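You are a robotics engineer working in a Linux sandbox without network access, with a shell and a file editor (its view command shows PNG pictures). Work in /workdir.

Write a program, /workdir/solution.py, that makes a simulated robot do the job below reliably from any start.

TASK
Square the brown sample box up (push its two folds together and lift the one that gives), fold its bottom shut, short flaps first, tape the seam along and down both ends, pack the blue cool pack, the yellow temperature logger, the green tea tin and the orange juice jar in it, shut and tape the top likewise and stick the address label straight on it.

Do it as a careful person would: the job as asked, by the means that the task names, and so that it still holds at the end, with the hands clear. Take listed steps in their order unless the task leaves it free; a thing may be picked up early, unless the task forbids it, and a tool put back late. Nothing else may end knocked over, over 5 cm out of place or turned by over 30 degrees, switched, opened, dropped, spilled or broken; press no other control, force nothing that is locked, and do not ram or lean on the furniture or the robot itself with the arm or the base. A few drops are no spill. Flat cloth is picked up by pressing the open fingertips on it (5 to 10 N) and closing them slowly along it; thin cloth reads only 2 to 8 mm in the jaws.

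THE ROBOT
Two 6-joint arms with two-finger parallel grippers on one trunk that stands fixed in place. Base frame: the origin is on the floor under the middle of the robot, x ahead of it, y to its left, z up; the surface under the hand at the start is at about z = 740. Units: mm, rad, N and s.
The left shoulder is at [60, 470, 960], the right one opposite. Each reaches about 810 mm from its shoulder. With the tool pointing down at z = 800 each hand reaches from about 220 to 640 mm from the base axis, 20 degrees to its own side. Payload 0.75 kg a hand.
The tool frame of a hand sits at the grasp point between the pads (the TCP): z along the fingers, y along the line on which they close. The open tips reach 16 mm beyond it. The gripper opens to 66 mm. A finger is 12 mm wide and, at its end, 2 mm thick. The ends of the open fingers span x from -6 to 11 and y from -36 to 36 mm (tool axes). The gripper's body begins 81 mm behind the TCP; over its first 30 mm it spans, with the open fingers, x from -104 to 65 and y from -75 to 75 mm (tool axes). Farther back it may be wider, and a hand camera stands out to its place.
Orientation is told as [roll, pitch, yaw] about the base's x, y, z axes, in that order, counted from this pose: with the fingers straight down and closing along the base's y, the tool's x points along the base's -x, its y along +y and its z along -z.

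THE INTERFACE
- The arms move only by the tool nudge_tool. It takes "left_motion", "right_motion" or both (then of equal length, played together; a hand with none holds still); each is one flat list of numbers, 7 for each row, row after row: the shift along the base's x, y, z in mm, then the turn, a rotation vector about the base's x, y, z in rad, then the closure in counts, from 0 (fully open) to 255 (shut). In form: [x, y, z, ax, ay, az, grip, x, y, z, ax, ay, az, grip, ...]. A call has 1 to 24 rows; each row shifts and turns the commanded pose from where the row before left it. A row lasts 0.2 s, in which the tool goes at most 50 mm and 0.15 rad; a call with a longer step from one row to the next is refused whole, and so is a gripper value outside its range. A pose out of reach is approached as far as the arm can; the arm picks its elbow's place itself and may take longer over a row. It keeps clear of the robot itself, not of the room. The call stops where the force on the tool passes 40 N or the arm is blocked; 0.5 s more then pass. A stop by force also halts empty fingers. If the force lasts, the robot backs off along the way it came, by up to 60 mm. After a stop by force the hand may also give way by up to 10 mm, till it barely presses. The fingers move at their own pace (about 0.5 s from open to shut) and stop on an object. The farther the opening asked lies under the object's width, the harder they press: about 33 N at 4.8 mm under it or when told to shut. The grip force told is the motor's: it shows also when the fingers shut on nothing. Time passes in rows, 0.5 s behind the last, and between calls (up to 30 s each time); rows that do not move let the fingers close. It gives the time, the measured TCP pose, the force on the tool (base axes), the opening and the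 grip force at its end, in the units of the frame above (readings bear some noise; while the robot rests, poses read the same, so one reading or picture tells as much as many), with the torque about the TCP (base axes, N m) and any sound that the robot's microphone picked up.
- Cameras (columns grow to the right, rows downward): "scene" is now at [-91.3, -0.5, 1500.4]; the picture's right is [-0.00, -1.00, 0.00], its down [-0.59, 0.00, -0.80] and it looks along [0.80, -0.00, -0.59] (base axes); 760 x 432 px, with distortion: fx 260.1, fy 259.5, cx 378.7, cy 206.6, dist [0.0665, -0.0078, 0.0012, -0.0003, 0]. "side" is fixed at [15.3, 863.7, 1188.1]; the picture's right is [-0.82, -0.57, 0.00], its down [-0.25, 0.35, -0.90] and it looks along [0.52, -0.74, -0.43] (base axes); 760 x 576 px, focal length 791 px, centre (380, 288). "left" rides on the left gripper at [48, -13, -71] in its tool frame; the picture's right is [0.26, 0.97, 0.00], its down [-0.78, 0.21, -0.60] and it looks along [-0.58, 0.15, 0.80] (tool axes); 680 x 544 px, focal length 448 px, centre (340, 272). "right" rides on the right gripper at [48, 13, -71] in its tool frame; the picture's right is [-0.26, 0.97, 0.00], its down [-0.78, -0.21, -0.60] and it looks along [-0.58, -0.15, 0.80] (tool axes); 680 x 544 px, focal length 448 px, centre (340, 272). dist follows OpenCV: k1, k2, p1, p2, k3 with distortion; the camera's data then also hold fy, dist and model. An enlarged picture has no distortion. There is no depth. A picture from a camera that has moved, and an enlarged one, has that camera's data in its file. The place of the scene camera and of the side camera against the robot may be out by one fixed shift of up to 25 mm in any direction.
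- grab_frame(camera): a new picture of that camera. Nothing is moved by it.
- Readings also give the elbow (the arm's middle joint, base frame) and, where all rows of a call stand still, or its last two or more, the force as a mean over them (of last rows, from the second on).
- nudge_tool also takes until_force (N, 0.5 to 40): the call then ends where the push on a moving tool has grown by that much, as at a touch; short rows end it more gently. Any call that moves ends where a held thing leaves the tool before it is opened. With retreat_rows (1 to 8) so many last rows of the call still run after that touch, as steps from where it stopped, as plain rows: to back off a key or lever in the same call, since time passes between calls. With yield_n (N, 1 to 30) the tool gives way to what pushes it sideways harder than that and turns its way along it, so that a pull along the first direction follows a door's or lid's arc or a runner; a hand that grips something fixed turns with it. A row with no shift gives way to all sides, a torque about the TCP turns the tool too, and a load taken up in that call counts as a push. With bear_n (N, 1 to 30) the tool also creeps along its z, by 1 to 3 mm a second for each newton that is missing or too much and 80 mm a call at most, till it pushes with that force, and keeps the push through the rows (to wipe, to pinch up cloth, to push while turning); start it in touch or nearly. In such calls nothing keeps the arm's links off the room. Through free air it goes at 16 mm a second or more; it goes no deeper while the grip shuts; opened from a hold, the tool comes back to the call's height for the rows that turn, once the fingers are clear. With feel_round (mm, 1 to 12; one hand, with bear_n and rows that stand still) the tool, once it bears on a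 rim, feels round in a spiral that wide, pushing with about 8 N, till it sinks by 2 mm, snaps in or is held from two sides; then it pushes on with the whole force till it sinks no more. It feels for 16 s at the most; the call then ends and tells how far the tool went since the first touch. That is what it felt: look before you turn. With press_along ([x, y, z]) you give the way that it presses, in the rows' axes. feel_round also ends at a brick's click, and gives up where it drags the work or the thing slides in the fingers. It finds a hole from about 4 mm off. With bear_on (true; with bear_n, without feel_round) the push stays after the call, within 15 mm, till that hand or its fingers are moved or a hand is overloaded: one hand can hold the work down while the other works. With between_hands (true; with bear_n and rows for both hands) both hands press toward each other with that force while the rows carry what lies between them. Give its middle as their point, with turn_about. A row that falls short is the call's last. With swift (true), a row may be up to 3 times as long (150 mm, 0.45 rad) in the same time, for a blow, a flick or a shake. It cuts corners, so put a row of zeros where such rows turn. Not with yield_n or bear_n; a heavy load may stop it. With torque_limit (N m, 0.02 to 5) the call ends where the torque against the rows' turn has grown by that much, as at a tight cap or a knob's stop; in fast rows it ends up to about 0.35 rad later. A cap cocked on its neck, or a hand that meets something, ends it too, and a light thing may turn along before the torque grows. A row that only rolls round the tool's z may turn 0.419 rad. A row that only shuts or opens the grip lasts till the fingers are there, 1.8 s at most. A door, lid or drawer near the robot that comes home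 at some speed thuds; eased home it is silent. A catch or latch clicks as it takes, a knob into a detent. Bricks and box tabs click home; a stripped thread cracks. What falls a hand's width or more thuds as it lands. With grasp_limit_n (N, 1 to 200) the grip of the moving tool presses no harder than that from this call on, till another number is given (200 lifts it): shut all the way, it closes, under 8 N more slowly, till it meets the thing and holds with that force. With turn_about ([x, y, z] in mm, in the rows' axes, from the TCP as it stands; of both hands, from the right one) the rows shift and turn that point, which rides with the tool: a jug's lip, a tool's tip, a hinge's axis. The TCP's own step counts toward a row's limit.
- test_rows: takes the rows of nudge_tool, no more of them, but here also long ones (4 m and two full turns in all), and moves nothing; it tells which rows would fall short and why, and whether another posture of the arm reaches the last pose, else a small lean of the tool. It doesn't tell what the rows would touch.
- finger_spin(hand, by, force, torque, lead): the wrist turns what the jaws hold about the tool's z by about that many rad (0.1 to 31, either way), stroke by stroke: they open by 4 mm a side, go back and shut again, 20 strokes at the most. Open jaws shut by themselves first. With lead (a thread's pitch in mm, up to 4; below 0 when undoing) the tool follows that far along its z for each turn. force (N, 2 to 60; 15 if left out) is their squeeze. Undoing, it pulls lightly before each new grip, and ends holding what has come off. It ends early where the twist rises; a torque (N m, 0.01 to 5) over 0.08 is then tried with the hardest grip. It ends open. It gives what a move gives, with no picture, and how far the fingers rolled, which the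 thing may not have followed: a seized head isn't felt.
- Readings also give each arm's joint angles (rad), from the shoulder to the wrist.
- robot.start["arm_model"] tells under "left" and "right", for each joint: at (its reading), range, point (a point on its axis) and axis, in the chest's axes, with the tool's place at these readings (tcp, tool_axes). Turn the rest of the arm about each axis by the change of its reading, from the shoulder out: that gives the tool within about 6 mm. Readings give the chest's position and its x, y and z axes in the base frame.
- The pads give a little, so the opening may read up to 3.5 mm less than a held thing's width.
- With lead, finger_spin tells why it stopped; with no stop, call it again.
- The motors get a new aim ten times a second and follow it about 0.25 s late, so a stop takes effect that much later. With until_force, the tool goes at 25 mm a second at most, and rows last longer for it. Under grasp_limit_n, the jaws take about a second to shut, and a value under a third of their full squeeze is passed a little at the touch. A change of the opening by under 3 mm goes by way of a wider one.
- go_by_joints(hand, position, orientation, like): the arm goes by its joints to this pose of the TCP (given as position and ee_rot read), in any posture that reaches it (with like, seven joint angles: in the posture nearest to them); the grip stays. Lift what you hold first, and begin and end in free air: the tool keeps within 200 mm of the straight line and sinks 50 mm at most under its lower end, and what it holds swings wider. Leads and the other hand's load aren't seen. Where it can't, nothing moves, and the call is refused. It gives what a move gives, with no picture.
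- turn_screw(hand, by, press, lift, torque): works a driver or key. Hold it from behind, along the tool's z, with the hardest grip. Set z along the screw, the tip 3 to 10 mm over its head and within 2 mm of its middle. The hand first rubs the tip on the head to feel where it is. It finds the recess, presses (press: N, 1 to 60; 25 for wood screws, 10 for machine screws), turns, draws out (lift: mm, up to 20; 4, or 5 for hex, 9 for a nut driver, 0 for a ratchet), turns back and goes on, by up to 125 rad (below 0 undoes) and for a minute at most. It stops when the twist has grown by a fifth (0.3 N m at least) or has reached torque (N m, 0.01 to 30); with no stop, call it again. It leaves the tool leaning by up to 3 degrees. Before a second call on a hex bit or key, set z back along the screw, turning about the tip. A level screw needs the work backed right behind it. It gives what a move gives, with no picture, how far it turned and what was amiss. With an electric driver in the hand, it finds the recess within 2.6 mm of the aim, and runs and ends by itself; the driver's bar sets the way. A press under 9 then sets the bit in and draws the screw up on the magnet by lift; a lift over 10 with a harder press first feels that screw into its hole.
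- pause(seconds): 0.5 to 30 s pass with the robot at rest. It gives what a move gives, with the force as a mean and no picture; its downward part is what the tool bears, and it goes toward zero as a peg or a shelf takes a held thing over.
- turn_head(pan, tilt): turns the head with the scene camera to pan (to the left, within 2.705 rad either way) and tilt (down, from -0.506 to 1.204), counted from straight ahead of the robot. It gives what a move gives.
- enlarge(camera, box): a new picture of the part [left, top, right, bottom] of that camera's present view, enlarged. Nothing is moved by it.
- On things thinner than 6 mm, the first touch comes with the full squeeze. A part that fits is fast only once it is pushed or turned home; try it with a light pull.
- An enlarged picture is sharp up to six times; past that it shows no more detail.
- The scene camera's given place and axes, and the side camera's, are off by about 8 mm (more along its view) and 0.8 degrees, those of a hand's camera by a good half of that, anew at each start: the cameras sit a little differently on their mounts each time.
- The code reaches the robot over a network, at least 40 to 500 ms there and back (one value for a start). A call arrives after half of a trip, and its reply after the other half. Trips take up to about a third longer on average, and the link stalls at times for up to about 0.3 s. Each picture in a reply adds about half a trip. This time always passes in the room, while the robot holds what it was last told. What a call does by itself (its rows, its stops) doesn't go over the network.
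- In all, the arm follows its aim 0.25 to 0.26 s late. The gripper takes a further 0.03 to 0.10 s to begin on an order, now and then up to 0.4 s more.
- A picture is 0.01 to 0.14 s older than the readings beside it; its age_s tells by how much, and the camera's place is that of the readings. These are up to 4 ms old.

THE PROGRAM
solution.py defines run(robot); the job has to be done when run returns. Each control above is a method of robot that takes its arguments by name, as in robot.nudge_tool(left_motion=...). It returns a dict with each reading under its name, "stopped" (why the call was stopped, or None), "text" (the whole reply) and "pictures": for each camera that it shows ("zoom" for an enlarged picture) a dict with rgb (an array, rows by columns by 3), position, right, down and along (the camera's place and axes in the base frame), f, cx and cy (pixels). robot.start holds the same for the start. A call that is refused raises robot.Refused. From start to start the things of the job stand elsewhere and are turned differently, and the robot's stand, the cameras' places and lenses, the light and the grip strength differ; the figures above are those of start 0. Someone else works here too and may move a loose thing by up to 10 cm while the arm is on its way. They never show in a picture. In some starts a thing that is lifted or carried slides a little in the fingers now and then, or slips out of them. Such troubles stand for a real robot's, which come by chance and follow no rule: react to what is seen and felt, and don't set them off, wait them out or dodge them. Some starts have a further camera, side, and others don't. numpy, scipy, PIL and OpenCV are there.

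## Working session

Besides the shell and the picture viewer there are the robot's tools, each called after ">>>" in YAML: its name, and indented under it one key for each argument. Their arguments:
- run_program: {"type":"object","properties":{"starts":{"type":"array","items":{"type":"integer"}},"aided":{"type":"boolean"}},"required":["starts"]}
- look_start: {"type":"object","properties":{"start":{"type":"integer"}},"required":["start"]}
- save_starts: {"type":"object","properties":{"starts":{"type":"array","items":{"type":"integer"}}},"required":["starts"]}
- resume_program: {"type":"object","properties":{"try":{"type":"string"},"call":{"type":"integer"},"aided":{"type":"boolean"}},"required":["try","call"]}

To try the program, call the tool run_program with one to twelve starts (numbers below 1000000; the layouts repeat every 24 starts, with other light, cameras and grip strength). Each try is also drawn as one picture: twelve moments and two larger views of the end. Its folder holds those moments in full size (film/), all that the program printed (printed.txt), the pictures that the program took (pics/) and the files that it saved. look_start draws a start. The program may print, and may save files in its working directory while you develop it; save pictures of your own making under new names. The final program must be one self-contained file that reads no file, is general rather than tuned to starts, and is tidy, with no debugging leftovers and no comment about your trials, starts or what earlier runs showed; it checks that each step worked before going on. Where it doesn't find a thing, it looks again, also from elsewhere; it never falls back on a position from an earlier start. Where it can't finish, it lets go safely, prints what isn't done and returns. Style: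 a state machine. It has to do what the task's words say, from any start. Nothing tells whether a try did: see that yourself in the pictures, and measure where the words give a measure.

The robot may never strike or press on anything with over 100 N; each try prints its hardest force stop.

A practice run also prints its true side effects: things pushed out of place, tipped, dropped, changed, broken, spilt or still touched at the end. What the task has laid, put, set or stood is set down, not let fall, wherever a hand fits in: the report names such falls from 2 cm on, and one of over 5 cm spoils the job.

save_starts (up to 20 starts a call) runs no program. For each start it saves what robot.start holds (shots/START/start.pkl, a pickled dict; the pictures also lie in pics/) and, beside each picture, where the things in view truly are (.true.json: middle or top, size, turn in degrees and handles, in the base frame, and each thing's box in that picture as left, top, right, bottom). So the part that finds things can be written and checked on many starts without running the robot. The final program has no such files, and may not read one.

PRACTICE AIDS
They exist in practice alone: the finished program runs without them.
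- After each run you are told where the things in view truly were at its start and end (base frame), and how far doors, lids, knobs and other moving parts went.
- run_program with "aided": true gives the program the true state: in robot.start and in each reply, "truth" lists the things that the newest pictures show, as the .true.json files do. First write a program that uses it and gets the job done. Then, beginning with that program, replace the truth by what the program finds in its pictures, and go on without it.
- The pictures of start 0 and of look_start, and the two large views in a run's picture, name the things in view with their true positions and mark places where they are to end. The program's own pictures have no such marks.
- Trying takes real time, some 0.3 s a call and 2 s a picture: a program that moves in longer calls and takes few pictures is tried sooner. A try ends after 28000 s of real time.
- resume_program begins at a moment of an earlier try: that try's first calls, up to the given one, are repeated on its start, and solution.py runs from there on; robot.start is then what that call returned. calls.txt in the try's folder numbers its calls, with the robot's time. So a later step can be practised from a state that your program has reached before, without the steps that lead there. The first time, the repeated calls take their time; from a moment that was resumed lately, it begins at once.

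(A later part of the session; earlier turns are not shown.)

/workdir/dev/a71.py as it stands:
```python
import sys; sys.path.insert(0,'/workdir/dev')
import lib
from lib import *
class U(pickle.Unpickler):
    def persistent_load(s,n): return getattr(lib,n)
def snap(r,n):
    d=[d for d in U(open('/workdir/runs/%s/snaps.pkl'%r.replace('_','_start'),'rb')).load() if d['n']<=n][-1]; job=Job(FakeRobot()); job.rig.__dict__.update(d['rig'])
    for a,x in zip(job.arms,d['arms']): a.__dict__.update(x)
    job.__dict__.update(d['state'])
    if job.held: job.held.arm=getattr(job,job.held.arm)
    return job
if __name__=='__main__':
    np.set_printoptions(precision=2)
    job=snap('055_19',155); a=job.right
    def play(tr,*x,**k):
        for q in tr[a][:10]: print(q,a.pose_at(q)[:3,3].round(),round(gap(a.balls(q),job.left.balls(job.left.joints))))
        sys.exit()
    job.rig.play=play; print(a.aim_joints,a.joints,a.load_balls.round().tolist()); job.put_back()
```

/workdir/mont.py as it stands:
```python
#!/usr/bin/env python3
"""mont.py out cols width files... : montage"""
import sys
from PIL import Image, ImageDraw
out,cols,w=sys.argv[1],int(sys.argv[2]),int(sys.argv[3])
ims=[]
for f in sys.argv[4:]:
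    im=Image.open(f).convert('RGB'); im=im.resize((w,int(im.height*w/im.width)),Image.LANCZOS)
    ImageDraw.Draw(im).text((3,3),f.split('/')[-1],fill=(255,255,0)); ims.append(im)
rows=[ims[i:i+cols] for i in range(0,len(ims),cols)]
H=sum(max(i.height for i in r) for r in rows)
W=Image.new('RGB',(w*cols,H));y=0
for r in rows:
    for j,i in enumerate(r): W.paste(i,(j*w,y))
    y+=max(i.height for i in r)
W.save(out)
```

```bash
cd /workdir && cat dev/job.py; cat dev/a90.py; cat tw
```

```text
_tc,_so,_tr,_att=tape_contrast,Box.stands_out,Arm.trail,Job.attempt; TROUBLES=[]
def tape_contrast(v,f,p):
    if DRY: return np.ones(len(p))*(STATE['state']!='check_turned')
    r=_tc(v,f,p); note('  M',STATE['rig'].n,'tape' if v.joints is not None else 'strip',(r*10).round().astype(int)); return r
_ab=areas_in_box
def areas_in_box(*a): r=[999]*4 if DRY else _ab(*a); note('  M',STATE['rig'].n,'in box',[int(x) for x in r]); return r
def _x(s,*a): r=0 if DRY else _so(s,*a); note('  M',STATE['rig'].n,'short flap %.2f'%r); return r
def _y(s): r=_tr(s)*(not DRY); note('  M',STATE['rig'].n,'trail',r); return r
def _z(s,f,*a):
    def g(*a):
        try: return f(*a)
        except Exception as e:
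            TROUBLES.append(e); note('  T',s.rig.n,f.__name__,e); print(s.rig.n,end=' ')
            if not isinstance(e,Trouble): print([(x.name,x.lineno) for x in traceback.extract_tb(e.__traceback__)[1:]])
            if isinstance(e,Trouble): e.args=(str(e).split(';')[0].replace(' (the readings are from after the stop)',''),)
            raise
    g.__name__=f.__name__; return _att(s,g,*a)
Box.stands_out,Arm.trail,Job.attempt=_x,_y,_z
MAXT=9; STOP=None; FITS=[]
def name_of(t): return next((n for n in TRUTH if n.endswith(t.name)),None)
def flaps(): return ' '.join(f"{''.join(w[0] for w in n.split())}={t['now']:.0f}" for n,t in sorted(TRUTH.items()) if 'now' in t and (abs(t['now'])>.5))
def vs_truth(job,t,frame):
    if 'gauge' not in STATE or not TRUTH: return ''
    g=STATE['gauge']
    if t is job.box:
        I=inverse(t.centre)@g
        return ' '.join(f"{n[0]}{n[1]}{place(I,TRUTH[n]['centre'])}" for n in('brown sample box','back wall','left wall','right wall') if n in TRUTH)+' '+flaps()
    n=name_of(t)
    if not n: return 'no truth'
    x=TRUTH[n]; c=place(inverse(frame)@g,x['centre'])
    if t is job.gun: return f"true off {c-(ROLL+(-36.8,-10,-1))} {place(inverse(frame)@g,x['handles'][0])-ROLL-(-130.6,-26.6,-1)} tilt {x['tilt']}"
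    return f"true off {c} yaw {wrap(x['yaw']+heading(g[:,0])-heading(frame[:,0]),90):.1f} tilt {x['tilt']}"
_fit=Thing.fit
def _f(s,views,guess,*a,**k):
    if DRY: return (0. if s.name=='address label' and STATE['state']=='lay_label' else 1.),guess,s.shape
    r=_fit(s,views,guess,*a,**k)
    if STATE['state']=='check_label' and s.name!='box': print('label q %.1f'%r[0],six(inverse(guess)@r[1])[[0,1,5]])
    if not k or k.get('reaches')==s.reaches or ('dice' in k or k.get('reaches')==s.reaches[-3:]) and r[0]>s.last: s.last=r[0]; FITS.append(dict(n=STATE['rig'].n,state=STATE['state'],name=s.name,views=[getattr(v,'tag',None) for v in views],shaded=[np.packbits(v.shaded) for v in views],guess=guess,args=a,shape=s.shape.copy(),play=s.play.copy(),stage=getattr(s,"stage",None),r=copy.deepcopy(r),gauge=STATE.get('gauge')))
    return r
Thing.fit=_f; Thing.last=0
def _si(s,view):
    q=s.fit([view],s.frame,(8,8,0,0,0,6),(8,5))[0]; note('  M',STATE['rig'].n,'shows',s.name.replace('tape','the'),'%.2f'%q,vs_truth(type('J',(),dict(box=None,gun=STATE['gun'])),s,s.frame)); return q>.4
Thing.shows_in=_si
_keep=keep
def keep(view,tag): _keep(view,tag); view.tag=tag
_see,_held,_roll,_cal=Bench.glance,Bench.see_gun_in_hand,Job.roll,calibrate
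def _s(s,t,arm=None,**k):
    d=_see(s,t,arm,**k); note(' ',s.rig.n,'see',t.name,'q %.2f %s'%(t.last,'' if d else 'LOST'),t.frame[:2,3],'%.1f'%heading(t.frame[:,0]),t.shape if len(t.shape) else '',vs_truth(s,t,t.frame)); return d
def _h(s,*a):
    g=s.held.grip; r=_held(s,*a); h=s.held; note(' ',s.rig.n,'held',h.thing.name,'q %.2f'%r,six(g@inverse(h.grip)),'w',h.arm.width,vs_truth(s,h.thing,h.arm.now@inverse(h.grip))); return r
def _r(s,*a,**k): _roll(s,*a,**k); note('   ',s.rig.n,'roll',np.array(a[-1]),k.get('push',''),'->',place(inverse(s.box.top)@s.right.now@inverse(s.held.grip),ROLLER),'w',s.right.width,'q4 %.2f'%s.right.joints[4])
_press=Rig.press
def _pr(s,f):
    _press(s,f); note('   ',s.n,'press',*[f"{a.side[0]} {np.linalg.norm(a.push):.0f}N off {place(a.now,a.push_point)-place(a.goal,a.push_point)} F {a.force}" for a in f])
Bench.glance,Bench.see_gun_in_hand,Job.roll,Rig.press=_s,_h,_r,_pr
_reach=Arm.reach
def _re(s,poses,near):
    try: return _reach(s,poses,near)
    except Trouble:
        t=s.track(poses,near); m=np.minimum(t-JOINT_LOW,JOINT_HIGH-t)+SHORTFALL; i,j=np.unravel_index(m.argmin(),m.shape); b=STATE['box'].frame
        print('  q%d=%.2f at %d/%d'%(j,t[i,j],i,len(t)),'/'.join(f.name for f in traceback.extract_stack()[-6:-1]),b is not None and np.r_[b[:2,3],heading(b[:,0])].round()); raise
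Arm.reach=_re
def six(T): return np.r_[T[:3,3],np.degrees(rotvec_of(T[:3,:3]))]
def make_job(rig):
    job=Job(rig.robot if rig.robot.start['time_s']==0 else type('R',(),dict(start=pickle.load(open('/workdir/shots/3/start.pkl','rb')))))
    Thing.way_home=None; Thing.astray=False
    if 'loose' in STATE: STATE.setdefault('packed',sum(t not in STATE['loose'] for t in STATE['goods']))
    for k,v in job.__dict__.items(): STATE.setdefault(k,v)
    STATE.update(rig=rig,left=rig.left,right=rig.right,arms=rig.arms); job.__dict__=STATE; return job
def dry_world(job):
    def spot(s,view):
        n=name_of(s)
        if s is job.box: return .9+.1*(s.stage=='bottom'),s.frame,s.shape
        if n is None: return 1.,job.box.frame@shift(0,-420,0),s.shape
        x=TRUTH[n]; F=on_table(*x['centre'][:2],x['yaw']+90*(s is job.label)); return 1.,F@shift(-44,-15.6,0) if s is job.gun else F,s.shape
    c=Bench.carry; dice=np.random.default_rng()
    def carry(s,*a): c(s,*a); s.box.frame=s.box.frame@twist(dice.uniform(-1,1,6)*(9,9,0,0,0,3.5))@turn(Z,-1.2*s.packed*(a[1][1,0]>.5))
    Bench.carry=carry; Box.spot=Thing.spot=spot; j=Rig.jaws; p=Bench.pick
    def pick(s,arm,t,seats,grips,width,*a,**k): s.rig.robot.floor={arm.side:width}; return p(s,arm,t,seats,grips,width,*a,**k)
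    Bench.pick=pick
def start_hook(job): pass
def main(rig,S,tag):
    job=make_job(rig); T0=dict(TRUTH)
    if DRY: dry_world(job)
    start_hook(job)
    try:
        while job.state not in('done',STOP):
            note('==',job.state,job.box.stage,'call',rig.n,'t',round(rig.t),'cpu %.0f'%time.process_time()); old=job.state
            job.advance()
            if len(TROUBLES)>MAXT*(not DRY): print('EXC too many troubles'); break
            if old=='survey' and 'left wall' in T0: STATE['gauge']=job.box.frame@shift(0,35,0)@inverse(on_table(*T0['left wall']['centre'][:2],T0['inside']['yaw']+90)); note('gauge',six(STATE['gauge']))
            rig.call('pause',seconds=0.5); _snap(rig)
    finally: print('ended in',job.state,job.box.stage,'call',rig.n,*(['TQ',*('%s %s %s %s %.1f;'%(*k,v) for k,v in TQ.items())] if TQ else [])); pickle.dump(FITS,open('fits.pkl','wb'))
def tq(a,q):
    elbow,wrist,axes,tool=a.links(q); hand=pose(wrist+HAND*tool[:,2],tool)@a.mirror
    t=lambda f,at: np.cross(at-SHOULDER,f)@axes[1]/1000
    return t(-7.8*Z,SHOULDER+about_z(q[0])@about_y(q[1])@vec(20.7,0,226.5))+t(-7.2*Z,elbow+.63*(wrist-elbow))+t(-6.9*Z,wrist+tool@vec(-20,0,100))+t(-a.load[0]*Z,place(hand,a.load[1]))+t(-place(a.mirror,a.pushing),place(hand,a.push_point))
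TQ={}; _rt=Arm.row_to
def _rw(a,q):
    if q[1]<a.aim_joints[1]-.004 and 'box' in STATE:
        t=tq(a,q); k=(a.side[0],STATE['state'],STATE['box'].stage[0],'near' if q[0]>1 else 'far')
        if t>TQ.get(k,10.2): TQ[k]=round(float(t),1)
    return _rt(a,q)
Arm.row_to=_rw
import sys; sys.path.insert(0,'/workdir/dev')
from a71 import *
r,side,a,b=sys.argv[1],sys.argv[2],int(sys.argv[3]),int(sys.argv[4])
job=snap(r,a-1); arm=getattr(job,side); T=arm.command; q=arm.aim_joints; B=job.box.blocks()[0]
print('q',q,'box',job.box.frame[:2,3],job.box.shape)
for n,name,k,rep,pics in pickle.load(open('/workdir/runs/'+r.replace('_','_start')+'/log.pkl','rb')):
    if a<=n<=b:
        print(n,name,rep['time_s'],rep['text'][:160].split('\n')[0] if rep['stopped'] or 'reach' in rep['text'] else '',np.delete(rep[side+'_joint angles'],2))
        if name=='nudge_tool':
            for i,row in enumerate(np.reshape(k[side+'_motion'],(-1,7))):
                T=stepped(T,row[:6]); q=arm.ideal_joints(T,q); bl=arm.balls(q); d=B.distance(bl[:,:3])-bl[:,3]
                if i%2==0: print('  ',T[:3,3],q,'clear %.0f ball %d'%(d.min(),d.argmin()))
#!/usr/bin/env python3
# tw run_start first last [names..] : truth per call
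import sys,pickle,glob
r=glob.glob('/workdir/runs/'+sys.argv[1].replace('_','_start'))[0]
for n,name,k,rep,pics in pickle.load(open(r+'/log.pkl','rb')):
    if int(sys.argv[2])<=n<=int(sys.argv[3]):
        T={t['name'].replace('brown sample box ',''):t for t in rep.get('truth',[])}
        s=' '.join(f"{''.join(w[0] for w in a.split())}={t['now']:.0f}" for a,t in sorted(T.items()) if 'now' in t and abs(t['now'])>.5)
        for w in sys.argv[4:] or ['sample box']:
            for a,t in T.items():
                if a.endswith(w): s+=f" | {w[-4:]} {[round(x) for x in t['centre']]} yaw {t['yaw']:.0f} tilt {t['tilt']}"
        print(n,name[:5],'%.0f'%rep.get('time_s',0),s,rep.get('heard') or '')
```

```bash
cd /workdir && python3 dev/a90.py 065_21 left 336 343 2>&1 | cut -c1-160; cat dev/a71.py; sed -n 119,134p runs/065_start21/notes.txt | cut -c1-250; python3 mont.py v/m.png 3 500 runs/065_start21/views/0335_head.png runs/065_start21/views/0337_left.png runs/065_start21/views/0347_head.png
```

```text
q [0.8 0.3 1.4 0.4 1.  2.2] box [379.4  10.1] [ 90.8 -34.8 -34.8  -0.3   1.2]
336 nudge_tool 746.1  [ 0.8  0.5  1.7 -0.4  1.2  2.2]
   [ 390.8   68.6 1024.3] [0.8 0.3 1.4 0.3 1.  2.3] clear 77 ball 0
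   [ 403.   108.  1009.4] [0.8 0.2 1.5 0.1 1.1 2.3] clear 60 ball 0
   [ 409.6  128.1 1005.1] [ 0.8  0.2  1.5 -0.   1.1  2.3] clear 55 ball 0
   [404.  140.1 959. ] [ 0.8  0.3  1.5 -0.1  1.1  2.3] clear 12 ball 0
   [391.7 177.2 899.3] [ 0.8  0.4  1.6 -0.2  1.2  2.2] clear 6 ball 9
   [378.1 216.7 856. ] [ 0.8  0.5  1.7 -0.4  1.2  2.2] clear -10 ball 12
Traceback (most recent call last):
  File "/workdir/dev/a90.py", line 8, in <module>
    print(n,name,rep['time_s'],rep['text'][:160].split('\n')[0] if rep['stopped'] or 'reach' in rep['text'] else '',np.delete(rep[side+'_joint angles'],2))
                 ~~~^^^^^^^^^^
KeyError: 'time_s'
import sys; sys.path.insert(0,'/workdir/dev')
import lib
from lib import *
class U(pickle.Unpickler):
    def persistent_load(s,n): return getattr(lib,n)
def snap(r,n):
    d=[d for d in U(open('/workdir/runs/%s/snaps.pkl'%r.replace('_','_start'),'rb')).load() if d['n']<=n][-1]; job=Job(FakeRobot()); job.rig.__dict__.update(d['rig'])
    for a,x in zip(job.arms,d['arms']): a.__dict__.update(x)
    job.__dict__.update(d['state'])
    if job.held: job.held.arm=getattr(job,job.held.arm)
    return job
if __name__=='__main__':
    np.set_printoptions(precision=2)
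    job=snap('055_19',155); a=job.right
    def play(tr,*x,**k):
        for q in tr[a][:10]: print(q,a.pose_at(q)[:3,3].round(),round(gap(a.balls(q),job.left.balls(job.left.joints))))
        sys.exit()
    job.rig.play=play; print(a.aim_joints,a.joints,a.load_balls.round().tolist()); job.put_back()
== pack top call 311 t 694 cpu 26
  312 see tea tin q 0.92  [497.7 280.1] -3.6  true off [-0.6 -0.1 20. ] yaw 20.0 tilt 0
  314 see tea tin q 0.92  [498.8 278.7] -4.5  true off [-1.7  1.1 20. ] yaw 20.9 tilt 0
  M 316 shows tea tin 0.91 true off [-1.7  1.1 20. ] yaw 20.9 tilt 0
  321 see box q 0.93  [379.4  10.1] -2.5 [ 90.8 -34.8 -34.8  -0.3   1.2] br[88.7  0.6 -0.5] ba[-85.3  -2.3  -0.5] le[  0.5 121.3  -0.5] bbf=90 btf=-35 bw=91 fbf=90 ftf=-36 lbf=90 lw=89
== check_packed top call 331 t 735 cpu 27
  M 333 in box [1321, 1862, 2035, 0]
== pack top call 334 t 742 cpu 27
  335 see juice jar q 0.90  [396.9 260.3] -20.6  true off [-0.6 -0.2 30. ] yaw 1.0 tilt 0
  337 see juice jar q 0.82  [398.3 261.2] -19.0  true off [-1.6 -1.6 30. ] yaw -0.6 tilt 0
  M 341 shows juice jar 0.71 true off [-1.6 -1.6 30. ] yaw -0.6 tilt 0
  347 see box q 0.86  [354.3  -5.7] -14.3 [ 90.8 -34.8 -34.3  -0.3   1.8] br[88.5  1.2 -0.5] ba[-85.4  -2.1  -0.5] le[  1.  121.9  -0.5] bbf=90 btf=-34 bw=91 fbf=90 ftf=-35 lbf=90 ltf=-64 lw=89
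  349 see box q 0.89  [354.2  -5.7] -14.2 [ 90.8 -35.4 -34.1  -0.4   1.2] br[88.6  1.  -0.5] ba[-85.3  -1.8  -0.5] le[  1.3 122.   -0.5] bbf=90 btf=-34 bw=91 fbf=90 ftf=-35 lbf=90 ltf=-64 lw=89
== check_packed top call 362 t 797 cpu 28
  M 364 in box [1573, 2390, 2103, 880]
== fold_short_flaps top call 365 t 802 cpu 28
```

View /workdir/v/m.png

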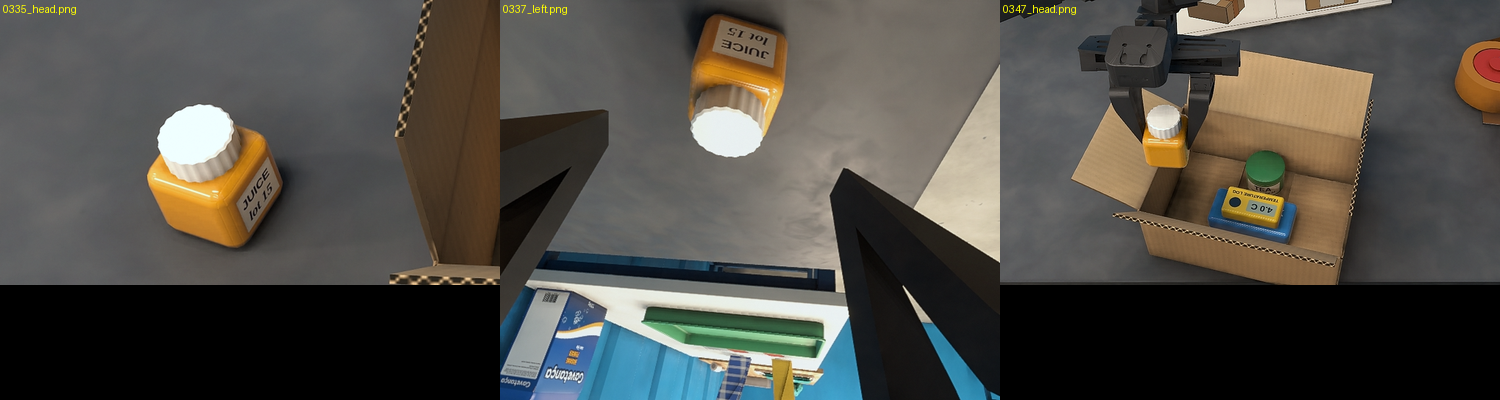

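```bash
cd /workdir && for s in 18 23 15; do echo "#### $s"; grep -n -B7 -A3 "^  T" runs/065_start$s/notes.txt | cut -c1-190; done
```

```text
#### 18
6-    51 press l 4N off [1.8 1.3 0.9] F [-2.   1.5 14.5] r 4N off [2.  3.2 2.4] F [-1.8 -3.  18.9]
7-    53 press l 0N off [3.9 0.8 1.8] F [ 0.3 -0.3 -1.3] r 0N off [3.7 3.9 2.7] F [ 1.7 -1.8 -1.4]
8-  55 see box q 0.97  [377.9  81.9] 10.6 [2. 0. 0. 0. 0.] br[-4.7 85.6  0.5] ba[  5.3 -84.8  -2.4] le[  2.3 120.3   1.1] bw=178 lw=2
9-== square_up lying call 56 t 108 cpu 11
10-  58 see box q 0.99  [377.   81.6] 10.9 [2. 0. 0. 0. 0.] br[-4.7 85.7 -0.5] ba[  5.3 -84.7  -2.5] le[  2.3 120.4  -0.1] bw=178 lw=2
11-    62 press l 19N off [ 4.6 -0.6  1.2] F [-8.4 23.8  7. ] r 20N off [1.7 0.4 0.8] F [ -2.9 -24.6   0.7]
12-  ! 66 ['stopped in row 14 (left hand): the force on the tool passed its limit at 40 N (the readings are from after the stop); the commanded pose is now the measured one']
13:  T 66 square_up stopped in row 14 (left hand): the force on the tool passed its limit at 40 N (the readings are from after the stop); the commanded pose is now the measured one
14-== check_stance lying call 70 t 147 cpu 11
15-== square_up lying call 73 t 153 cpu 13
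16-  75 see box q 0.92  [398.6 -35.5] 10.5 [23.  0.  0.  0.  0.] br[-34.9  77.1  -0.7] ba[ 35.1 -78.6  -1.5] le[  2.1 119.9  -0.5] bw=157 lw=23
--
145-  399 see box q 0.95  [378.5  39.3] -5.0 [ 91.2 -29.  -27.7   1.9   0. ] br[88.   3.  -0.5] ba[-85.3  -1.4  -0.5] le[  1.  122.8  -0.5] ri[   1.7 -121.2   -0.5] btf=-29 bw=91 ftf=-33 lbf
146-    402 press l 8N off [ 5.4  6.2 -1.7] F [-4.5 18.1  1.7] r 8N off [-0.7 -2.7 -2.7] F [ -6.3 -20.3   3.2]
147-    408 press l 0N off [ 3.4  6.9 -1.9] F [ 2.3  6.3 -1. ] r 0N off [ 3.7 -3.1  0.3] F [ 1.  -2.9  0.3]
148-  410 see box q 0.93  [378.7  38.8] -5.5 [ 91.2 -29.  -26.7   1.9   0. ] br[87.9  2.1 -0.5] ba[-85.7  -0.6   0.5] le[  0.9 122.3  -0.5] ri[   1.3 -120.8   -0.5] btf=-28 bw=91 ftf=-33 lbf
149-  412 see box q 0.92  [378.7  38.9] -5.5 [ 91.2 -29.2 -26.6   1.9   0. ] br[87.9  2.1 -0.5] ba[-85.6  -0.6   0.5] le[  1.  122.3  -0.5] ri[   1.4 -120.8   -0.5] btf=-28 bw=91 ftf=-33 lbf
150-    417 press l 8N off [ 5.4  5.7 -0.7] F [-4.5 17.9  1. ] r 8N off [ 1.  -3.3 -2.4] F [ -5.1 -18.2   3.3]
151-    423 press l 0N off [ 3.7  6.8 -2.1] F [ 4.7  4.6 -2. ] r 0N off [ 4.2 -2.8  2. ] F [ 0.4 -3.8  0. ]
152:  T 424 pack I cannot bring the box to its place
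153-== check_packed top call 431 t 905 cpu 34
154-  M 433 in box [1478, 2405, 1712, 0]
155-  M 435 in box [1506, 2429, 1803, 0]
156-  M 437 in box [1140, 1246, 1561, 0]
157:  T 437 check_packed the juice jar is not in the box
158-== pack top call 441 t 924 cpu 35
159-  442 see juice jar q 0.80  [602.  374.1] 12.9  true off [-1.  -0.2 30. ] yaw -1.9 tilt 0
160-  444 see juice jar q 0.96  [597.2 375.5] 11.2  true off [ 3.5 -2.5 30. ] yaw -0.1 tilt 0
--
194-  M 539 shows tape gun 0.33 true off [0.3 0.7 0. ] [ 0.3 -1.1  0. ] tilt 0
195-  541 see tape gun q 0.86  [ 432.3 -349. ] -0.4  true off [ 3.2 -0.3  0. ] [ 3.1 -1.5  0. ] tilt 0
196-  543 see tape gun q 0.62  [ 435.1 -349.7] -0.7  true off [0.3 0.6 0. ] [ 0.3 -1.1  0. ] tilt 0
197-  M 547 shows tape gun 0.33 true off [0.3 0.6 0. ] [ 0.3 -1.1  0. ] tilt 0
198-  549 see tape gun q 0.86  [ 432.3 -349. ] -0.4  true off [ 3.2 -0.3  0. ] [ 3.1 -1.5  0. ] tilt 0
199-  551 see tape gun q 0.59  [ 435.  -349.7] -0.8  true off [0.3 0.6 0. ] [ 0.4 -1.2  0. ] tilt 0
200-  ! 556 ['stopped in row 2 (left hand): the force on the tool passed its limit at 42 N (the readings are from after the stop); the commanded pose is now the measured one']
201:  T 556 take_gun stopped in row 2 (left hand): the force on the tool passed its limit at 42 N (the readings are from after the stop); the commanded pose is now the measured one
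202-== hold_shut top call 571 t 1205 cpu 42
203-  575 see box q 0.83  [357.3 -34.1] 53.4 [90.  89.5 52.2 90.  90. ] br[86.3  0.5 -0.5] ba[-87.1  -2.7  -0.5] le[ -1.  121.2  -0.5] bbf=90 btf=53 bw=91 fbf=90 ftf=53 lbf=90 ltf=88 lw=89 r
204-    579 press l 14N off [ 1.  -3.  -0.5] F [-5.8 11.3 29.6]
#### 23
2-gauge [-1.   0.8  0.   0.   0.  -0.2]
3-== make_room lying call 46 t 73 cpu 9
4-  47 see box q 0.87  [383.8 103. ] 19.3 [2. 0. 0. 0. 0.] br[-4.7 85.3 -0.7] 
5-== square_up lying call 48 t 74 cpu 9
6-  50 see box q 0.84  [384.  102.7] 19.3 [2. 0. 0. 0. 0.] br[-4.7 85.6 -0.6] ba[  5.3 -84.2  -1.1] le[  2.3 120.7  -0.3] bw=178 lw=2
7-    54 press l 19N off [5.8 1.4 0.2] F [-8.4 22.1  5.7] r 20N off [4.8 0.4 0. ] F [ -2.3 -26.5   2.3]
8-  ! 58 ['stopped in row 13 (left hand): the force on the tool passed its limit at 40 N (the readings are from after the stop); the commanded pose is now the measured one']
9:  T 58 square_up stopped in row 13 (left hand): the force on the tool passed its limit at 40 N (the readings are from after the stop); the commanded pose is now the measured one
10-== check_stance lying call 62 t 109 cpu 10
11-== square_up lying call 65 t 114 cpu 12
12-  67 see box q 0.90  [412.7  12.2] 19.1 [23.1  0.   0.   0.   0. ] br[-35.   77.3   0. ] ba[ 34.  -79.5  -0.2] le[  1.  119.4  -0.9] bw=157 lw=23
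--
82-== check_tape bottom call 210 t 422 cpu 24
83-  M 211 strip [9 9 9 9 9 9 9 9 9 9 9 9]
84-  M 211 strip [9 9 9]
85-  212 see box q 0.92  [351.3 -41.5] 55.0 [90. 90. 90. 90. 90.] br[-85.6   0.8  -1.3] fbf=90 rbf=90
86-  M 213 strip [9 9 9 9 9 9 9 9 9 9 9 9]
87-  M 213 strip [9 9 9]
88-  M 215 tape [4 4 0]
89:  T 216 check_tape the tape has gaps
90-== hold_shut bottom call 220 t 436 cpu 24
91-  224 see box q 0.84  [352.1 -40.4] 54.7 [90. 90. 90. 90. 90.] br[-87.    0.3  -1.3] ba[86.4 -1.2 -1.3] le[  1.6 121.3  -1.3] ri[  -1.4 -121.6   -1.3] bbf=90 bw=90 fbf=90 ftf=1 lbf=90 lw=
92-    230 press l 14N off [ 0.6 -0.8 -2.5] F [-9.9 12.3 25.6]
--
163-  354 see box q 0.89  [377.5   7.8] -0.6 [ 90.  -30.4 -31.6   0.3   0.4] br[87.4  0.4 -0.5] ba[-86.6   2.1  -0.5] le[  1.5 122.8  -0.5] bbf=90 btf=-36 bw=90 fbf=90 ftf=-34 lbf=90 lw=90
164-== check_packed top call 365 t 710 cpu 31
165-  M 367 in box [4121, 0, 0, 0]
166-== pack top call 368 t 715 cpu 31
167-  369 see temperature logger q 0.52  [646.1 229.1] 32.2  true off [-1.1 -1.  10. ] yaw -0.4 tilt 0
168-    373 press l 4N off [ 1.6 -0.7  1.3] F [-6.1  2.6 11.4]
169-  ! 375 ["left hand out of reach, approached as far as the arm can: row 2 (row 2: the arm can't take that pose from this posture; short by 19.0 mm and 0.0 rad)"]
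170:  T 375 pack a pose was out of reach
171-== check_packed top call 379 t 740 cpu 32
172-  M 381 in box [4034, 0, 0, 0]
173-  M 383 in box [4031, 0, 0, 0]
174-  M 385 in box [2215, 0, 0, 1340]
175:  T 385 check_packed the temperature logger is not in the box
176-== pack top call 389 t 756 cpu 32
177-  390 see temperature logger q 0.31 LOST [646.1 229.1] 32.2  true off [-19.7  36.9  10. ] yaw -0.4 tilt 0
178-  392 see temperature logger q 1.00  [609.7 250.7] 32.4  true off [-0.5 -0.8 10. ] yaw -0.6 tilt 0
--
261-== check_tape top call 572 t 1106 cpu 40
262-  M 573 strip [9 9 9 9 9 9 9 9 9 9 9 9]
263-  M 573 strip [9 0 9]
264-  574 see box q 0.90  [353.  -36.2] 54.5 [90. 90. 90. 90. 90.] br[87.1 -0.6 -0.5] 
265-  M 575 strip [9 9 9 9 9 9 9 9 9 9 9 9]
266-  M 575 strip [9 0 9]
267-  M 577 tape [5 7 9]
268:  T 578 check_tape the tape has gaps
269-== hold_shut top call 582 t 1120 cpu 40
270-  586 see box q 0.86  [353.3 -35.1] 54.0 [90. 90. 90. 90. 90.] br[86.1 -0.2 -0.5] ba[-87.1   0.7  -0.5] le[ -0.8 122.1  -0.5] bbf=90 btf=90 bw=90 fbf=90 ftf=90 lbf=90 ltf=90 lw=90 rtf=90
271-    593 press l 14N off [ 0.4  2.3 -2. ] F [-7.7 15.8 28. ]
#### 15
60-    182 roll [-135.7   28.   105. ]  -> [-135.4    3.3   25.6] w 21.7 q4 -0.56
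61-    183 roll [-103.   28.   88.]  -> [-100.1    3.4   28.1] w 21.7 q4 -0.27
62-  ! 184 ['heard: rip']
63-    184 roll [-103.   12.   85.] (0, -5) -> [-103.8    3.8   14.7] w 21.7 q4 -0.21
64-  ! 185 ['heard: rip']
65-    185 roll [-70  12  85] (1, -5) -> [-66.4   4.4  14.6] w 21.7 q4 -0.13
66-  ! 186 ["right hand out of reach, approached as far as the arm can: row 5 (row 5: the arm can't take that pose from this posture; short by 7.0 mm and 0.017 rad)", 'heard: rip']
67:  T 186 tape a pose was out of reach
68-  ! 189 ['heard: snap']
69-== return_gun bottom call 201 t 361 cpu 23
70-  203 see box q 0.98  [366.1  -4.6] 54.1 [90. 84. 81. 90. 90.] br[-85.9  -6.6  -1.3] 
71-  204 see tape gun q 0.85  [ 498.3 -210.1] -5.5  no truth
72-== check_tape bottom call 205 t 364 cpu 24
73-  M 206 strip [9 9 9 9 9 0 0 0 0 0 0 0]
74-  M 206 strip [0 0 0]
75:  T 206 check_tape the seam is not taped
76-== hold_shut bottom call 210 t 370 cpu 24
77-  214 see box q 0.95  [366.7  -4.4] 54.0 [90.  84.7 81.3 90.  90. ] br[-86.4  -6.2  -1.3] ba[87.2 -1.5 -1.3] le[  0.3 118.3  -1.3] ri[   1.3 -125.5   -1.3] bbf=90 btf=2 bw=89 fbf=90 lbf=9
78-    217 press l 14N off [-1.2 -1.1 -2.4] F [-6.9  7.4 28.5]
```

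```bash
cd /workdir && ./lg 065_18 61 66 | cut -c1-220; ./tw 065_18 61 66 none | cut -c1-100; echo; ./lg 065_23 53 58 | cut -c1-220; ./tw 065_23 53 58 none | cut -c1-100; echo; grep -n "== square_up" runs/065_start{8,11,12,14}/notes.txt; ./lg 065_18 527 557 | cut -c1-220; sed -n 128,148p runs/065_start18/notes.txt | cut -c1-110
```

```text
61 119 l tip [352.4 211.4 743.1] off [0.3 1.  1.1] r[-0.2  0.5  0.4] F[-10.1   8.6  16.5] w64 q4 0.38 | r tip [ 424.3 -166.6  747.2] off [-0.1 -2.4 -0.2] r[-0.2  0.1  0.2] F[-4.6 -4.4  2.7] w66 q4 0.78
62 122 l tip [356.7 209.8 743.2] off [ 4.6 -0.6  1.2] r[-0.3 -0.5  0.3] F[-8.4 23.8  7. ] w66 q4 0.37 | r tip [ 426.  -163.8  748.2] off [1.7 0.4 0.8] r[-0.5 -0.4  0.5] F[ -2.9 -24.6   0.7] w66 q4 0.78
63 125 l tip [358.5 209.  743.3] off [ 6.3 -1.3  1.3] r[-0.4 -0.6  0.5] F[-8.7 22.6  6.7] w66 q4 0.37 | r tip [ 429.9 -161.5  777.4] off [5.8 1.4 0.2] r[-0.2 -0.7  0.3] F[  2.4 -20.4  -2.4] w66 q4 0.84
64 129 l tip [359.2 208.3 743.4] off [ 7.  -2.1  1.5] r[-0.6 -0.9  0.2] F[-3.  15.9 10.5] w66 q4 0.37 | r tip [ 422.8 -145.6  828.1] off [ 2.3 -1.1  0.9] r[-0.4 -0.3  0.1] F[  2.4 -14.4   1.1] w66 q4 0.98
65 131 l tip [357.2 210.3 744.6] off [ 5.  -0.1 -1.4] r[-0.2 -0.3  0.2] F[ 4.5  2.4 -7.4] w65 q4 0.38 | r tip [ 418.4 -122.9  857.9] off [ 2.9 -4.6 -4.4] r[-0.6 -0.1  0.1] F[ 0.2 -7.9 -1.4] w66 q4 1.08
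66 135 l tip [371.5 120.1 743.7] off [-0.1 -0.5 -0. ] r[-0.1  0.1  0. ] F[ 2.3 -1.6  1.9] w66 q4 0.44 | r tip [ 419.5 -128.3  908.8] off [ 0.6 -0.6 -0. ] r[ 0.  -0.1 -0.1] F[2.7 0.9 1.8] w66 q4 1.21
61 nudge 119 bw=178 lw=2 
62 nudge 122 bw=178 lw=2 
63 nudge 125 bw=168 lw=12 
64 nudge 129 bw=149 fbf=1 lw=31 
65 nudge 131 bw=136 fbf=1 lw=44 
66 nudge 135 bw=102 fbf=1 lw=78 

53 84 l tip [342.8 228.  742.7] off [2.1 1.5 0.7] r[-0.3  0.   0.8] F[-13.3   9.9  22.3] w64 q4 0.29 | r tip [ 468.1 -135.3  747.5] off [ 1.5 -1.6  0.2] r[-0.5  0.1 -0.2] F[-4.9 -5.1  0.8] w66 q4 1.00
54 86 l tip [346.5 227.9 742.2] off [5.8 1.4 0.2] r[-0.1 -0.6  0.4] F[-8.4 22.1  5.7] w66 q4 0.28 | r tip [ 471.3 -133.3  747.4] off [4.8 0.4 0. ] r[-0.6 -0.4  0.2] F[ -2.3 -26.5   2.3] w66 q4 1.01
55 90 l tip [346.9 227.5 742.3] off [6.2 1.  0.3] r[ 0.  -0.6  0.5] F[-9.6 19.7  2.4] w66 q4 0.28 | r tip [ 472.  -130.6  776.5] off [ 5.9  1.8 -0.7] r[-0.5 -0.7  0.3] F[  4.4 -18.6  -1.6] w66 q4 1.06
56 93 l tip [347.5 226.8 742.6] off [6.8 0.4 0.6] r[-0.2 -0.9  0.2] F[-4.1 13.1  4.9] w66 q4 0.28 | r tip [ 464.4 -116.2  826.8] off [ 4.5 -1.5 -0.4] r[-0.6 -0.6  0.1] F[  2.9 -13.8   0.8] w66 q4 1.18
57 95 l tip [345.9 227.9 745.1] off [ 5.2  1.4 -0.9] r[ 0.1 -0.5  0.2] F[ 3.3  3.7 -8.8] w66 q4 0.28 | r tip [455.8 -95.2 858.1] off [ 4.7 -5.7 -4.1] r[-0.6 -0.2 -0.1] F[ -1.2 -11.1   0.8] w66 q4 1.28
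58 98 l tip [371.3 144.5 743.8] off [-0.5  0.1 -0.2] r[ 0.  0. -0.] F[ 1.6 -1.7  1.4] w66 q4 0.37 | r tip [ 458.7 -101.5  908.8] off [-0.1  0.5 -0.1] r[-0.  -0.1  0.1] F[1.5 0.4 1. ] w66 q4 1.40
53 nudge 84 bw=178 lw=2 
54 nudge 86 bw=178 lw=2 
55 nudge 90 bw=168 lw=12 
56 nudge 93 bw=150 lw=30 
57 nudge 95 bw=136 lw=44 
58 nudge 98 bw=104 ftf=1 lw=76 

runs/065_start8/notes.txt:9:== square_up lying call 56 t 93 cpu 11
runs/065_start11/notes.txt:9:== square_up lying call 56 t 108 cpu 11
runs/065_start12/notes.txt:9:== square_up lying call 56 t 90 cpu 12
runs/065_start14/notes.txt:9:== square_up lying call 56 t 96 cpu 11
528 1115 l tip [324.6  -9.  924.9] off [-0.   0.2 -0.1] r[-0.2 -0.  -0.1] F[-0.5 -0.9  2.3] w66 q4 -0.65 | r tip [ 295.9 -489.6 1055.9] off [-0.1  0.4  1.9] r[ 0.1 -0.8 -0.4] F[ 2.4 -0.5 -0.6] w0 q4 1.59
529 1118 l tip [326.2 -12.2 859. ] off [ 1.6 -3.  10. ] r[-0.9 -0.7  0.2] F[-0.6  0.8  9.9] w65 q4 -0.49 | r tip [ 295.8 -489.7 1056.1] off [-0.2  0.3  2.1] r[ 0.1 -0.8 -0.4] F[ 2.6 -0.2 -0.1] w0 q4 1.59
530 1119 l tip [326.  -11.5 848.7] off [ 1.5 -2.4 -0.3] r[-0.  -0.4  0. ] F[-5.6 13.2 30.5] w65 q4 -0.49 | r tip [ 295.8 -489.7 1056.2] off [-0.2  0.3  2.2] r[ 0.1 -0.8 -0.4] F[ 2.1 -0.8 -0.9] w0 q4 1.59
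532 1122 l tip [326.  -11.6 848.5] off [ 1.5 -2.4 -0.5] r[ 0.  -0.4  0.1] F[-7.4 14.  33.2] w65 q4 -0.49 | r tip [ 295.7 -489.7 1056.4] off [-0.3  0.3  2.4] r[ 0.1 -0.9 -0.4] F[ 1.7 -0.3 -1.7] w0 q4 1.59
534 1127 l tip [326.2 -11.8 848.5] off [ 1.6 -2.6 -0.5] r[ 0.  -0.4  0.1] F[-7.6 14.9 34.4] w65 q4 -0.49 | r tip [ 616.3 -499.7 1084. ] off [-0.3 -0.3 -4. ] r[ 0.5  0.1 -0.6] F[-6.7  0.1 -0.4] w50 q4 0.23
536 1133 l tip [326.3 -12.  848.4] off [ 1.7 -2.8 -0.6] r[ 0.1 -0.5  0.1] F[-7.  13.6 34.9] w65 q4 -0.49 | r tip [ 459.7 -361.6  853.4] off [-1.4  2.5  0.5] r[-0.3  0.2 -0.1] F[-5.9 -1.   0.5] w50 q4 -0.98
538 1136 l tip [326.4 -12.1 848.5] off [ 1.8 -2.9 -0.5] r[ 0.  -0.4  0.1] F[-6.3 13.1 34.9] w65 q4 -0.49 | r tip [ 443.4 -357.5  794.2] off [-0.6 -1.   0.1] r[ 0.2 -0.1  0.2] F[ 1.5 -0.1  3.2] w50 q4 -0.78
540 1138 l tip [326.4 -12.2 848.5] off [ 1.8 -3.  -0.5] r[ 0.  -0.4  0.1] F[-7.  13.  34.4] w65 q4 -0.49 | r tip [ 464.9 -364.1  851.8] off [ 1.   1.  -1.1] r[-0.1 -0.4 -0.2] F[-1.2  0.6 -4.2] w50 q4 -0.96
542 1141 l tip [326.4 -12.2 848.5] off [ 1.8 -3.  -0.5] r[ 0.  -0.4  0.1] F[-6.3 12.2 35.2] w65 q4 -0.49 | r tip [ 463.4 -363.9  854.1] off [2.2 0.2 1.2] r[ 0.  -0.3  0.3] F[ 6.1  0.7 -2.5] w50 q4 -0.97
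544 1144 l tip [326.5 -12.3 848.4] off [ 1.9 -3.1 -0.6] r[ 0.  -0.4  0.2] F[-5.9 12.1 34.3] w65 q4 -0.49 | r tip [ 444.  -358.3  791.8] off [ 0.  -1.8 -2.2] r[-0.1  0.3  0. ] F[ 2.  -0.4  2.8] w50 q4 -0.78
545 1145 l tip [326.5 -12.3 848.4] off [ 1.9 -3.1 -0.6] r[ 0.  -0.4  0.2] F[-7.4 11.1 34.5] w65 q4 -0.49 | r tip [ 443.4 -356.8  791.3] off [-0.6 -0.4 -2.8] r[ 0.1  0.4 -0.3] F[ 6.2 -0.3 -1.1] w50 q4 -0.78
546 1146 l tip [326.5 -12.4 848.4] off [ 1.9 -3.2 -0.6] r[ 0.  -0.4  0.2] F[-6.9 11.7 36.1] w65 q4 -0.49 | r tip [ 443.2 -357.6  794.7] off [-0.9 -1.1  0.6] r[-0.2 -0.1  0.2] F[ 2.7  0.4 -4.3] w50 q4 -0.78
548 1149 l tip [326.5 -12.4 848.4] off [ 1.9 -3.2 -0.6] r[ 0.  -0.4  0.2] F[-5.8 11.3 35.1] w65 q4 -0.49 | r tip [ 465.2 -364.3  855.3] off [1.3 0.7 2.4] r[ 0.3  0.  -0. ] F[-0.8  1.3 -4.5] w50 q4 -0.98
550 1151 l tip [326.6 -12.5 848.4] off [ 2.  -3.3 -0.6] r[ 0.  -0.4  0.2] F[-6.1 11.2 34.3] w65 q4 -0.49 | r tip [ 462.3 -364.4  854.6] off [ 1.1 -0.3  1.7] r[ 0.1 -0.4 -0.1] F[ 7.4  1.  -1.4] w50 q4 -0.97
552 1154 l tip [326.6 -12.6 848.5] off [ 2.  -3.4 -0.5] r[ 0.  -0.4  0.2] F[-6.4 10.9 35.3] w65 q4 -0.49 | r tip [ 442.3 -353.9  793.7] off [-1.6  2.6 -0.4] r[-0.1  0.2  0. ] F[2.  0.2 1.8] w50 q4 -0.78
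553 1156 l tip [326.6 -12.6 848.5] off [ 2.  -3.4 -0.5] r[-0.  -0.5  0.2] F[-5.7 10.8 35. ] w65 q4 -0.49 | r tip [ 442.5 -355.8  793. ] off [-1.5  0.7 -1.1] r[-0.2  0.3 -0.1] F[-4.3 -0.7  1.4] w50 q4 -0.78
554 1158 l tip [326.7 -12.6 848.5] off [ 2.1 -3.4 -0.5] r[-0.  -0.5  0.2] F[-5.5 11.6 35.3] w65 q4 -0.49 | r tip [ 442.1 -345.8  754.4] off [-2.  -0.4 -1.2] r[-0.   0.4  0.3] F[-5.  -1.5  1.1] w50 q4 -0.68
555 1160 l tip [326.7 -12.8 848.3] off [ 2.1 -3.6 -0.7] r[-0.  -0.5  0.2] F[-5.5  9.4 33.5] w65 q4 -0.49 | r tip [ 443.9 -345.5  755. ] off [-0.2 -0.1 -0.6] r[-0.   0.1  0. ] F[-2.2 -2.5  7.6] w22 q4 -0.68
556 1161 l tip [326.2 -12.8 848.9] off [-0.8  0.1 -0.6] r[0.  0.2 0. ] F[-2.5  6.   5.4] w65 q4 -0.50 | r tip [ 444.  -343.5  755.5] off [-0.3  0.   0.2] r[-0.  -0.  -0.1] F[3.  1.6 5.6] w23 q4 -0.68
557 1165 l tip [326.7 -13.2 850.1] off [-0.3 -0.3  0.5] r[-0.   0.1  0. ] F[-2.   2.   4.9] w66 q4 -0.50 | r tip [ 442.3 -360.5  918.1] off [-5.9 -2.5 -7.2] r[-0.6  1.3 -0.3] F[ 0.1  0.5 -9. ] w22 q4 -1.16
== pack top call 341 t 742 cpu 31
  342 see tea tin q 0.93  [437.3 406.7] -1.9  true off [-0.3 -0.2 20. ] yaw -16.1 tilt 0
  344 see tea tin q 0.91  [435.6 407.9] 24.8  true off [ 0.7 -1.8 20. ] yaw -42.7 tilt 0
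  M 347 shows tea tin 0.92 true off [ 0.7 -1.8 20. ] yaw -42.7 tilt 0
  353 see box q 0.91  [380.8   9.7] -2.3 [ 91.1 -28.4 -32.1   0.3   0.4] br[88.6  2.4 -0.5] ba[-85.5  -0.7  -0
== check_packed top call 363 t 786 cpu 32
  M 365 in box [1421, 2117, 1909, 0]
== pack top call 366 t 793 cpu 32
  367 see box q 0.90  [384.7   9.5] -2.8 [ 91.1 -28.  -32.8   0.5   0.3] br[88.7  2.4 -0.5] ba[-85.4  -1.3  -0
  372 see box q 0.92  [384.9   9.8] -3.0 [ 91.3 -28.2 -32.8   0.5   0.2] br[88.6  2.5 -0.5] ba[-85.5  -1.9  -0
    375 press l 8N off [ 4.1  6.9 -1.3] F [-1.9 18.4  1.2] r 8N off [ 1.1 -2.7 -1.7] F [ -5.1 -21.1   5.4]
    381 press l 0N off [ 3.1  7.1 -2.8] F [ 0.9  6.1 -0.1] r 0N off [ 3.9 -2.6 -0.4] F [-0.7 -7.1  1.4]
  383 see box q 0.93  [373.8  40.4] -5.4 [ 91.1 -31.  -32.    1.9   0. ] br[87.8  2.5 -0.5] ba[-85.7  -1.2  -0
  385 see box q 0.92  [373.6  40.5] -5.5 [ 91.2 -31.2 -32.    2.   -0. ] br[88.   2.4 -0.5] ba[-85.5  -1.3  -0
    389 press l 8N off [ 3.9  7.6 -1.7] F [-2.8 21.5  2.5] r 8N off [ 1.1 -1.8 -1.8] F [ -8.1 -24.4   6.4]
    395 press l 0N off [ 0.4  6.9 -3. ] F [-0.6  7.2 -1.4] r 0N off [ 6.4 -2.9  1.8] F [ 0.5 -3.   0.3]
  397 see box q 0.95  [378.6  39.2] -5.0 [ 91.2 -29.  -27.9   1.8   0. ] br[87.9  3.  -0.5] ba[-85.4  -1.3  -0
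  399 see box q 0.95  [378.5  39.3] -5.0 [ 91.2 -29.  -27.7   1.9   0. ] br[88.   3.  -0.5] ba[-85.3  -1.4  -0
    402 press l 8N off [ 5.4  6.2 -1.7] F [-4.5 18.1  1.7] r 8N off [-0.7 -2.7 -2.7] F [ -6.3 -20.3   3.2]
    408 press l 0N off [ 3.4  6.9 -1.9] F [ 2.3  6.3 -1. ] r 0N off [ 3.7 -3.1  0.3] F [ 1.  -2.9  0.3]
  410 see box q 0.93  [378.7  38.8] -5.5 [ 91.2 -29.  -26.7   1.9   0. ] br[87.9  2.1 -0.5] ba[-85.7  -0.6   0
```

```bash
cd /workdir && sed -n 40,60p runs/065_start15/notes.txt | cut -c1-150; ./lg 065_15 184 187 | cut -c100-220; for s in 8 11 12 14 15 16 17 18 20 21 22 23; do echo -n "$s: "; grep -E "roll \[ ?-(70|15) " runs/065_start$s/notes.txt | awk '{printf "%s ", $NF}'; echo -n " | "; grep -E "press l 14N" runs/065_start$s/notes.txt | sed 's/.*F //' | tr '\n' ' '; echo; done
```

```text
== take_gun bottom call 150 t 268 cpu 19
  151 see tape gun q 0.81  [ 498.8 -206.9] -4.4  no truth
  155 see tape gun q 0.65  [ 501.2 -207.8] -5.1  true off [0.8 1.6 0. ] [ 1.  -0.4  0. ] tilt 0
  M 157 shows tape gun 0.26 true off [0.8 1.6 0. ] [ 1.  -0.4  0. ] tilt 0
  159 see tape gun q 0.86  [ 499. -207.] -4.4  true off [3.2 0.5 0. ] [ 3.2 -0.4  0. ] tilt 0
  161 see tape gun q 0.61  [ 501.6 -206.5] -5.1  true off [0.5 0.3 0. ] [ 0.7 -1.7  0. ] tilt 0
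  M 163 shows tape gun 0.28 true off [0.5 0.3 0. ] [ 0.7 -1.7  0. ] tilt 0
  165 see tape gun q 0.88  [ 499. -207.] -4.4  true off [3.3 0.4 0. ] [ 3.3 -0.4  0. ] tilt 0
  167 see tape gun q 0.65  [ 501.9 -206.8] -5.0  true off [0.1 0.5 0. ] [ 0.3 -1.3  0. ] tilt 0
== check_gun bottom call 172 t 298 cpu 23
  174 held tape gun q 1.00 [-8.1  0.1  3.3  0.  15.6  0. ] w 21.6 true off [-0.6  1.2 -1.5] [-0.5  1.3 -0.5] tilt 111
== tape bottom call 175 t 304 cpu 23
    176 roll [-160  -36  148]  -> [-163.     6.2  -34.7] w 21.6 q4 -1.03
    178 roll [-135.7  -36.   148. ]  -> [-144.1    3.5  -39.3] w 21.6 q4 -1.02
  ! 179 ['heard: rip']
    179 press r 7N off [ 7.2 -2.  -1.2] F [11.4 -5.1 -7.2]
  ! 180 ['heard: rip']
    180 roll [-132.7    0.   158. ] (7, 0) -> [-134.9    4.6   -7. ] w 23.6 q4 -1.04
  ! 181 ['heard: rip']
    181 roll [-132.7   23.4  158. ] (7, 0) -> [-135.7    4.5   15. ] w 23.6 q4 -1.01
    182 roll [-135.7   28.   105. ]  -> [-135.4    3.3   25.6] w 21.7 q4 -0.56
.65 | r tip [ 472.6  -76.2 1116.4] off [ 0.8 -0.6  2.8] r[ 0.6 -0.3 -0.7] F[6.4 3.6 4.4] w22 q4 -0.21
.65 | r tip [ 444.3  -55.4 1116. ] off [-1.   0.6  2.4] r[ 0.9  0.3 -0.5] F[5.6 3.1 1.9] w22 q4 -0.13
.65 | r tip [ 414.8  -33.4 1116.4] off [ 0.4 -0.2  0.4] r[ 0.1 -0.1 -0.2] F[5.1 4.4 1.6] w22 q4 -0.02
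.65 | r tip [ 425.4  -45.4 1172.6] off [  0.7  -1.3 -13.4] r[-0.8  0.8 -1. ] F[ 1.4  1.1 -9.5] w22 q4 -0.22
8: -0.39 -0.36 -0.61 -0.59  | [-3.6  5.1 26.8] [-3.7  5.9 30. ] 
11: -0.39 -0.32 -0.74 -0.71  | [-5.8 10.6 24.4] [-3.5  8.  26.5] 
12: -0.43 -0.41 -0.70 -0.68  | [-4.4  8.9 24.7] [-1.3  4.3 27.8] 
14: -0.31 -0.27 -0.52 -0.51  | [-1.6  1.4 25.6] [-5.2  9.6 30.3] 
15: -0.13 -0.18 -0.17 -0.87 -0.86  | [-2.9  5.8 25.6] [-6.9  7.4 28.5] [-3.8  3.7 29.1] 
16: -0.36 -0.34 -0.71 -0.68  | [-3.9  9.4 24.3] [-3.2  4.9 25.8] 
17: -0.49 -0.48 -0.76 -0.74  | [-3.6  7.7 23.4] [-3.2  6.4 27.1] 
18: -0.36 -0.38 -0.62 -0.61  | [-5.4 10.1 27.1] [-5.6 13.2 30.5] [-5.8 11.3 29.6] 
20: -0.43 -0.42 -0.72 -0.69  | [-3.9  5.7 28.6] [-5.3  5.3 27.7] 
21: -0.46 -0.41  | [-5.4 10.7 25.7] 
22: -0.40 -0.39 -0.67 -0.64  | [-5.6  9.7 25.2] [-4.   8.1 27.6] 
23: -0.37 -0.37 -0.39 -0.35 -0.67 -0.65 -0.61 -0.60  | [-5.1 10.5 22.7] [-9.9 12.3 25.6] [-3.9  8.2 27.2] [-7.7 15.8 28. ] 
```

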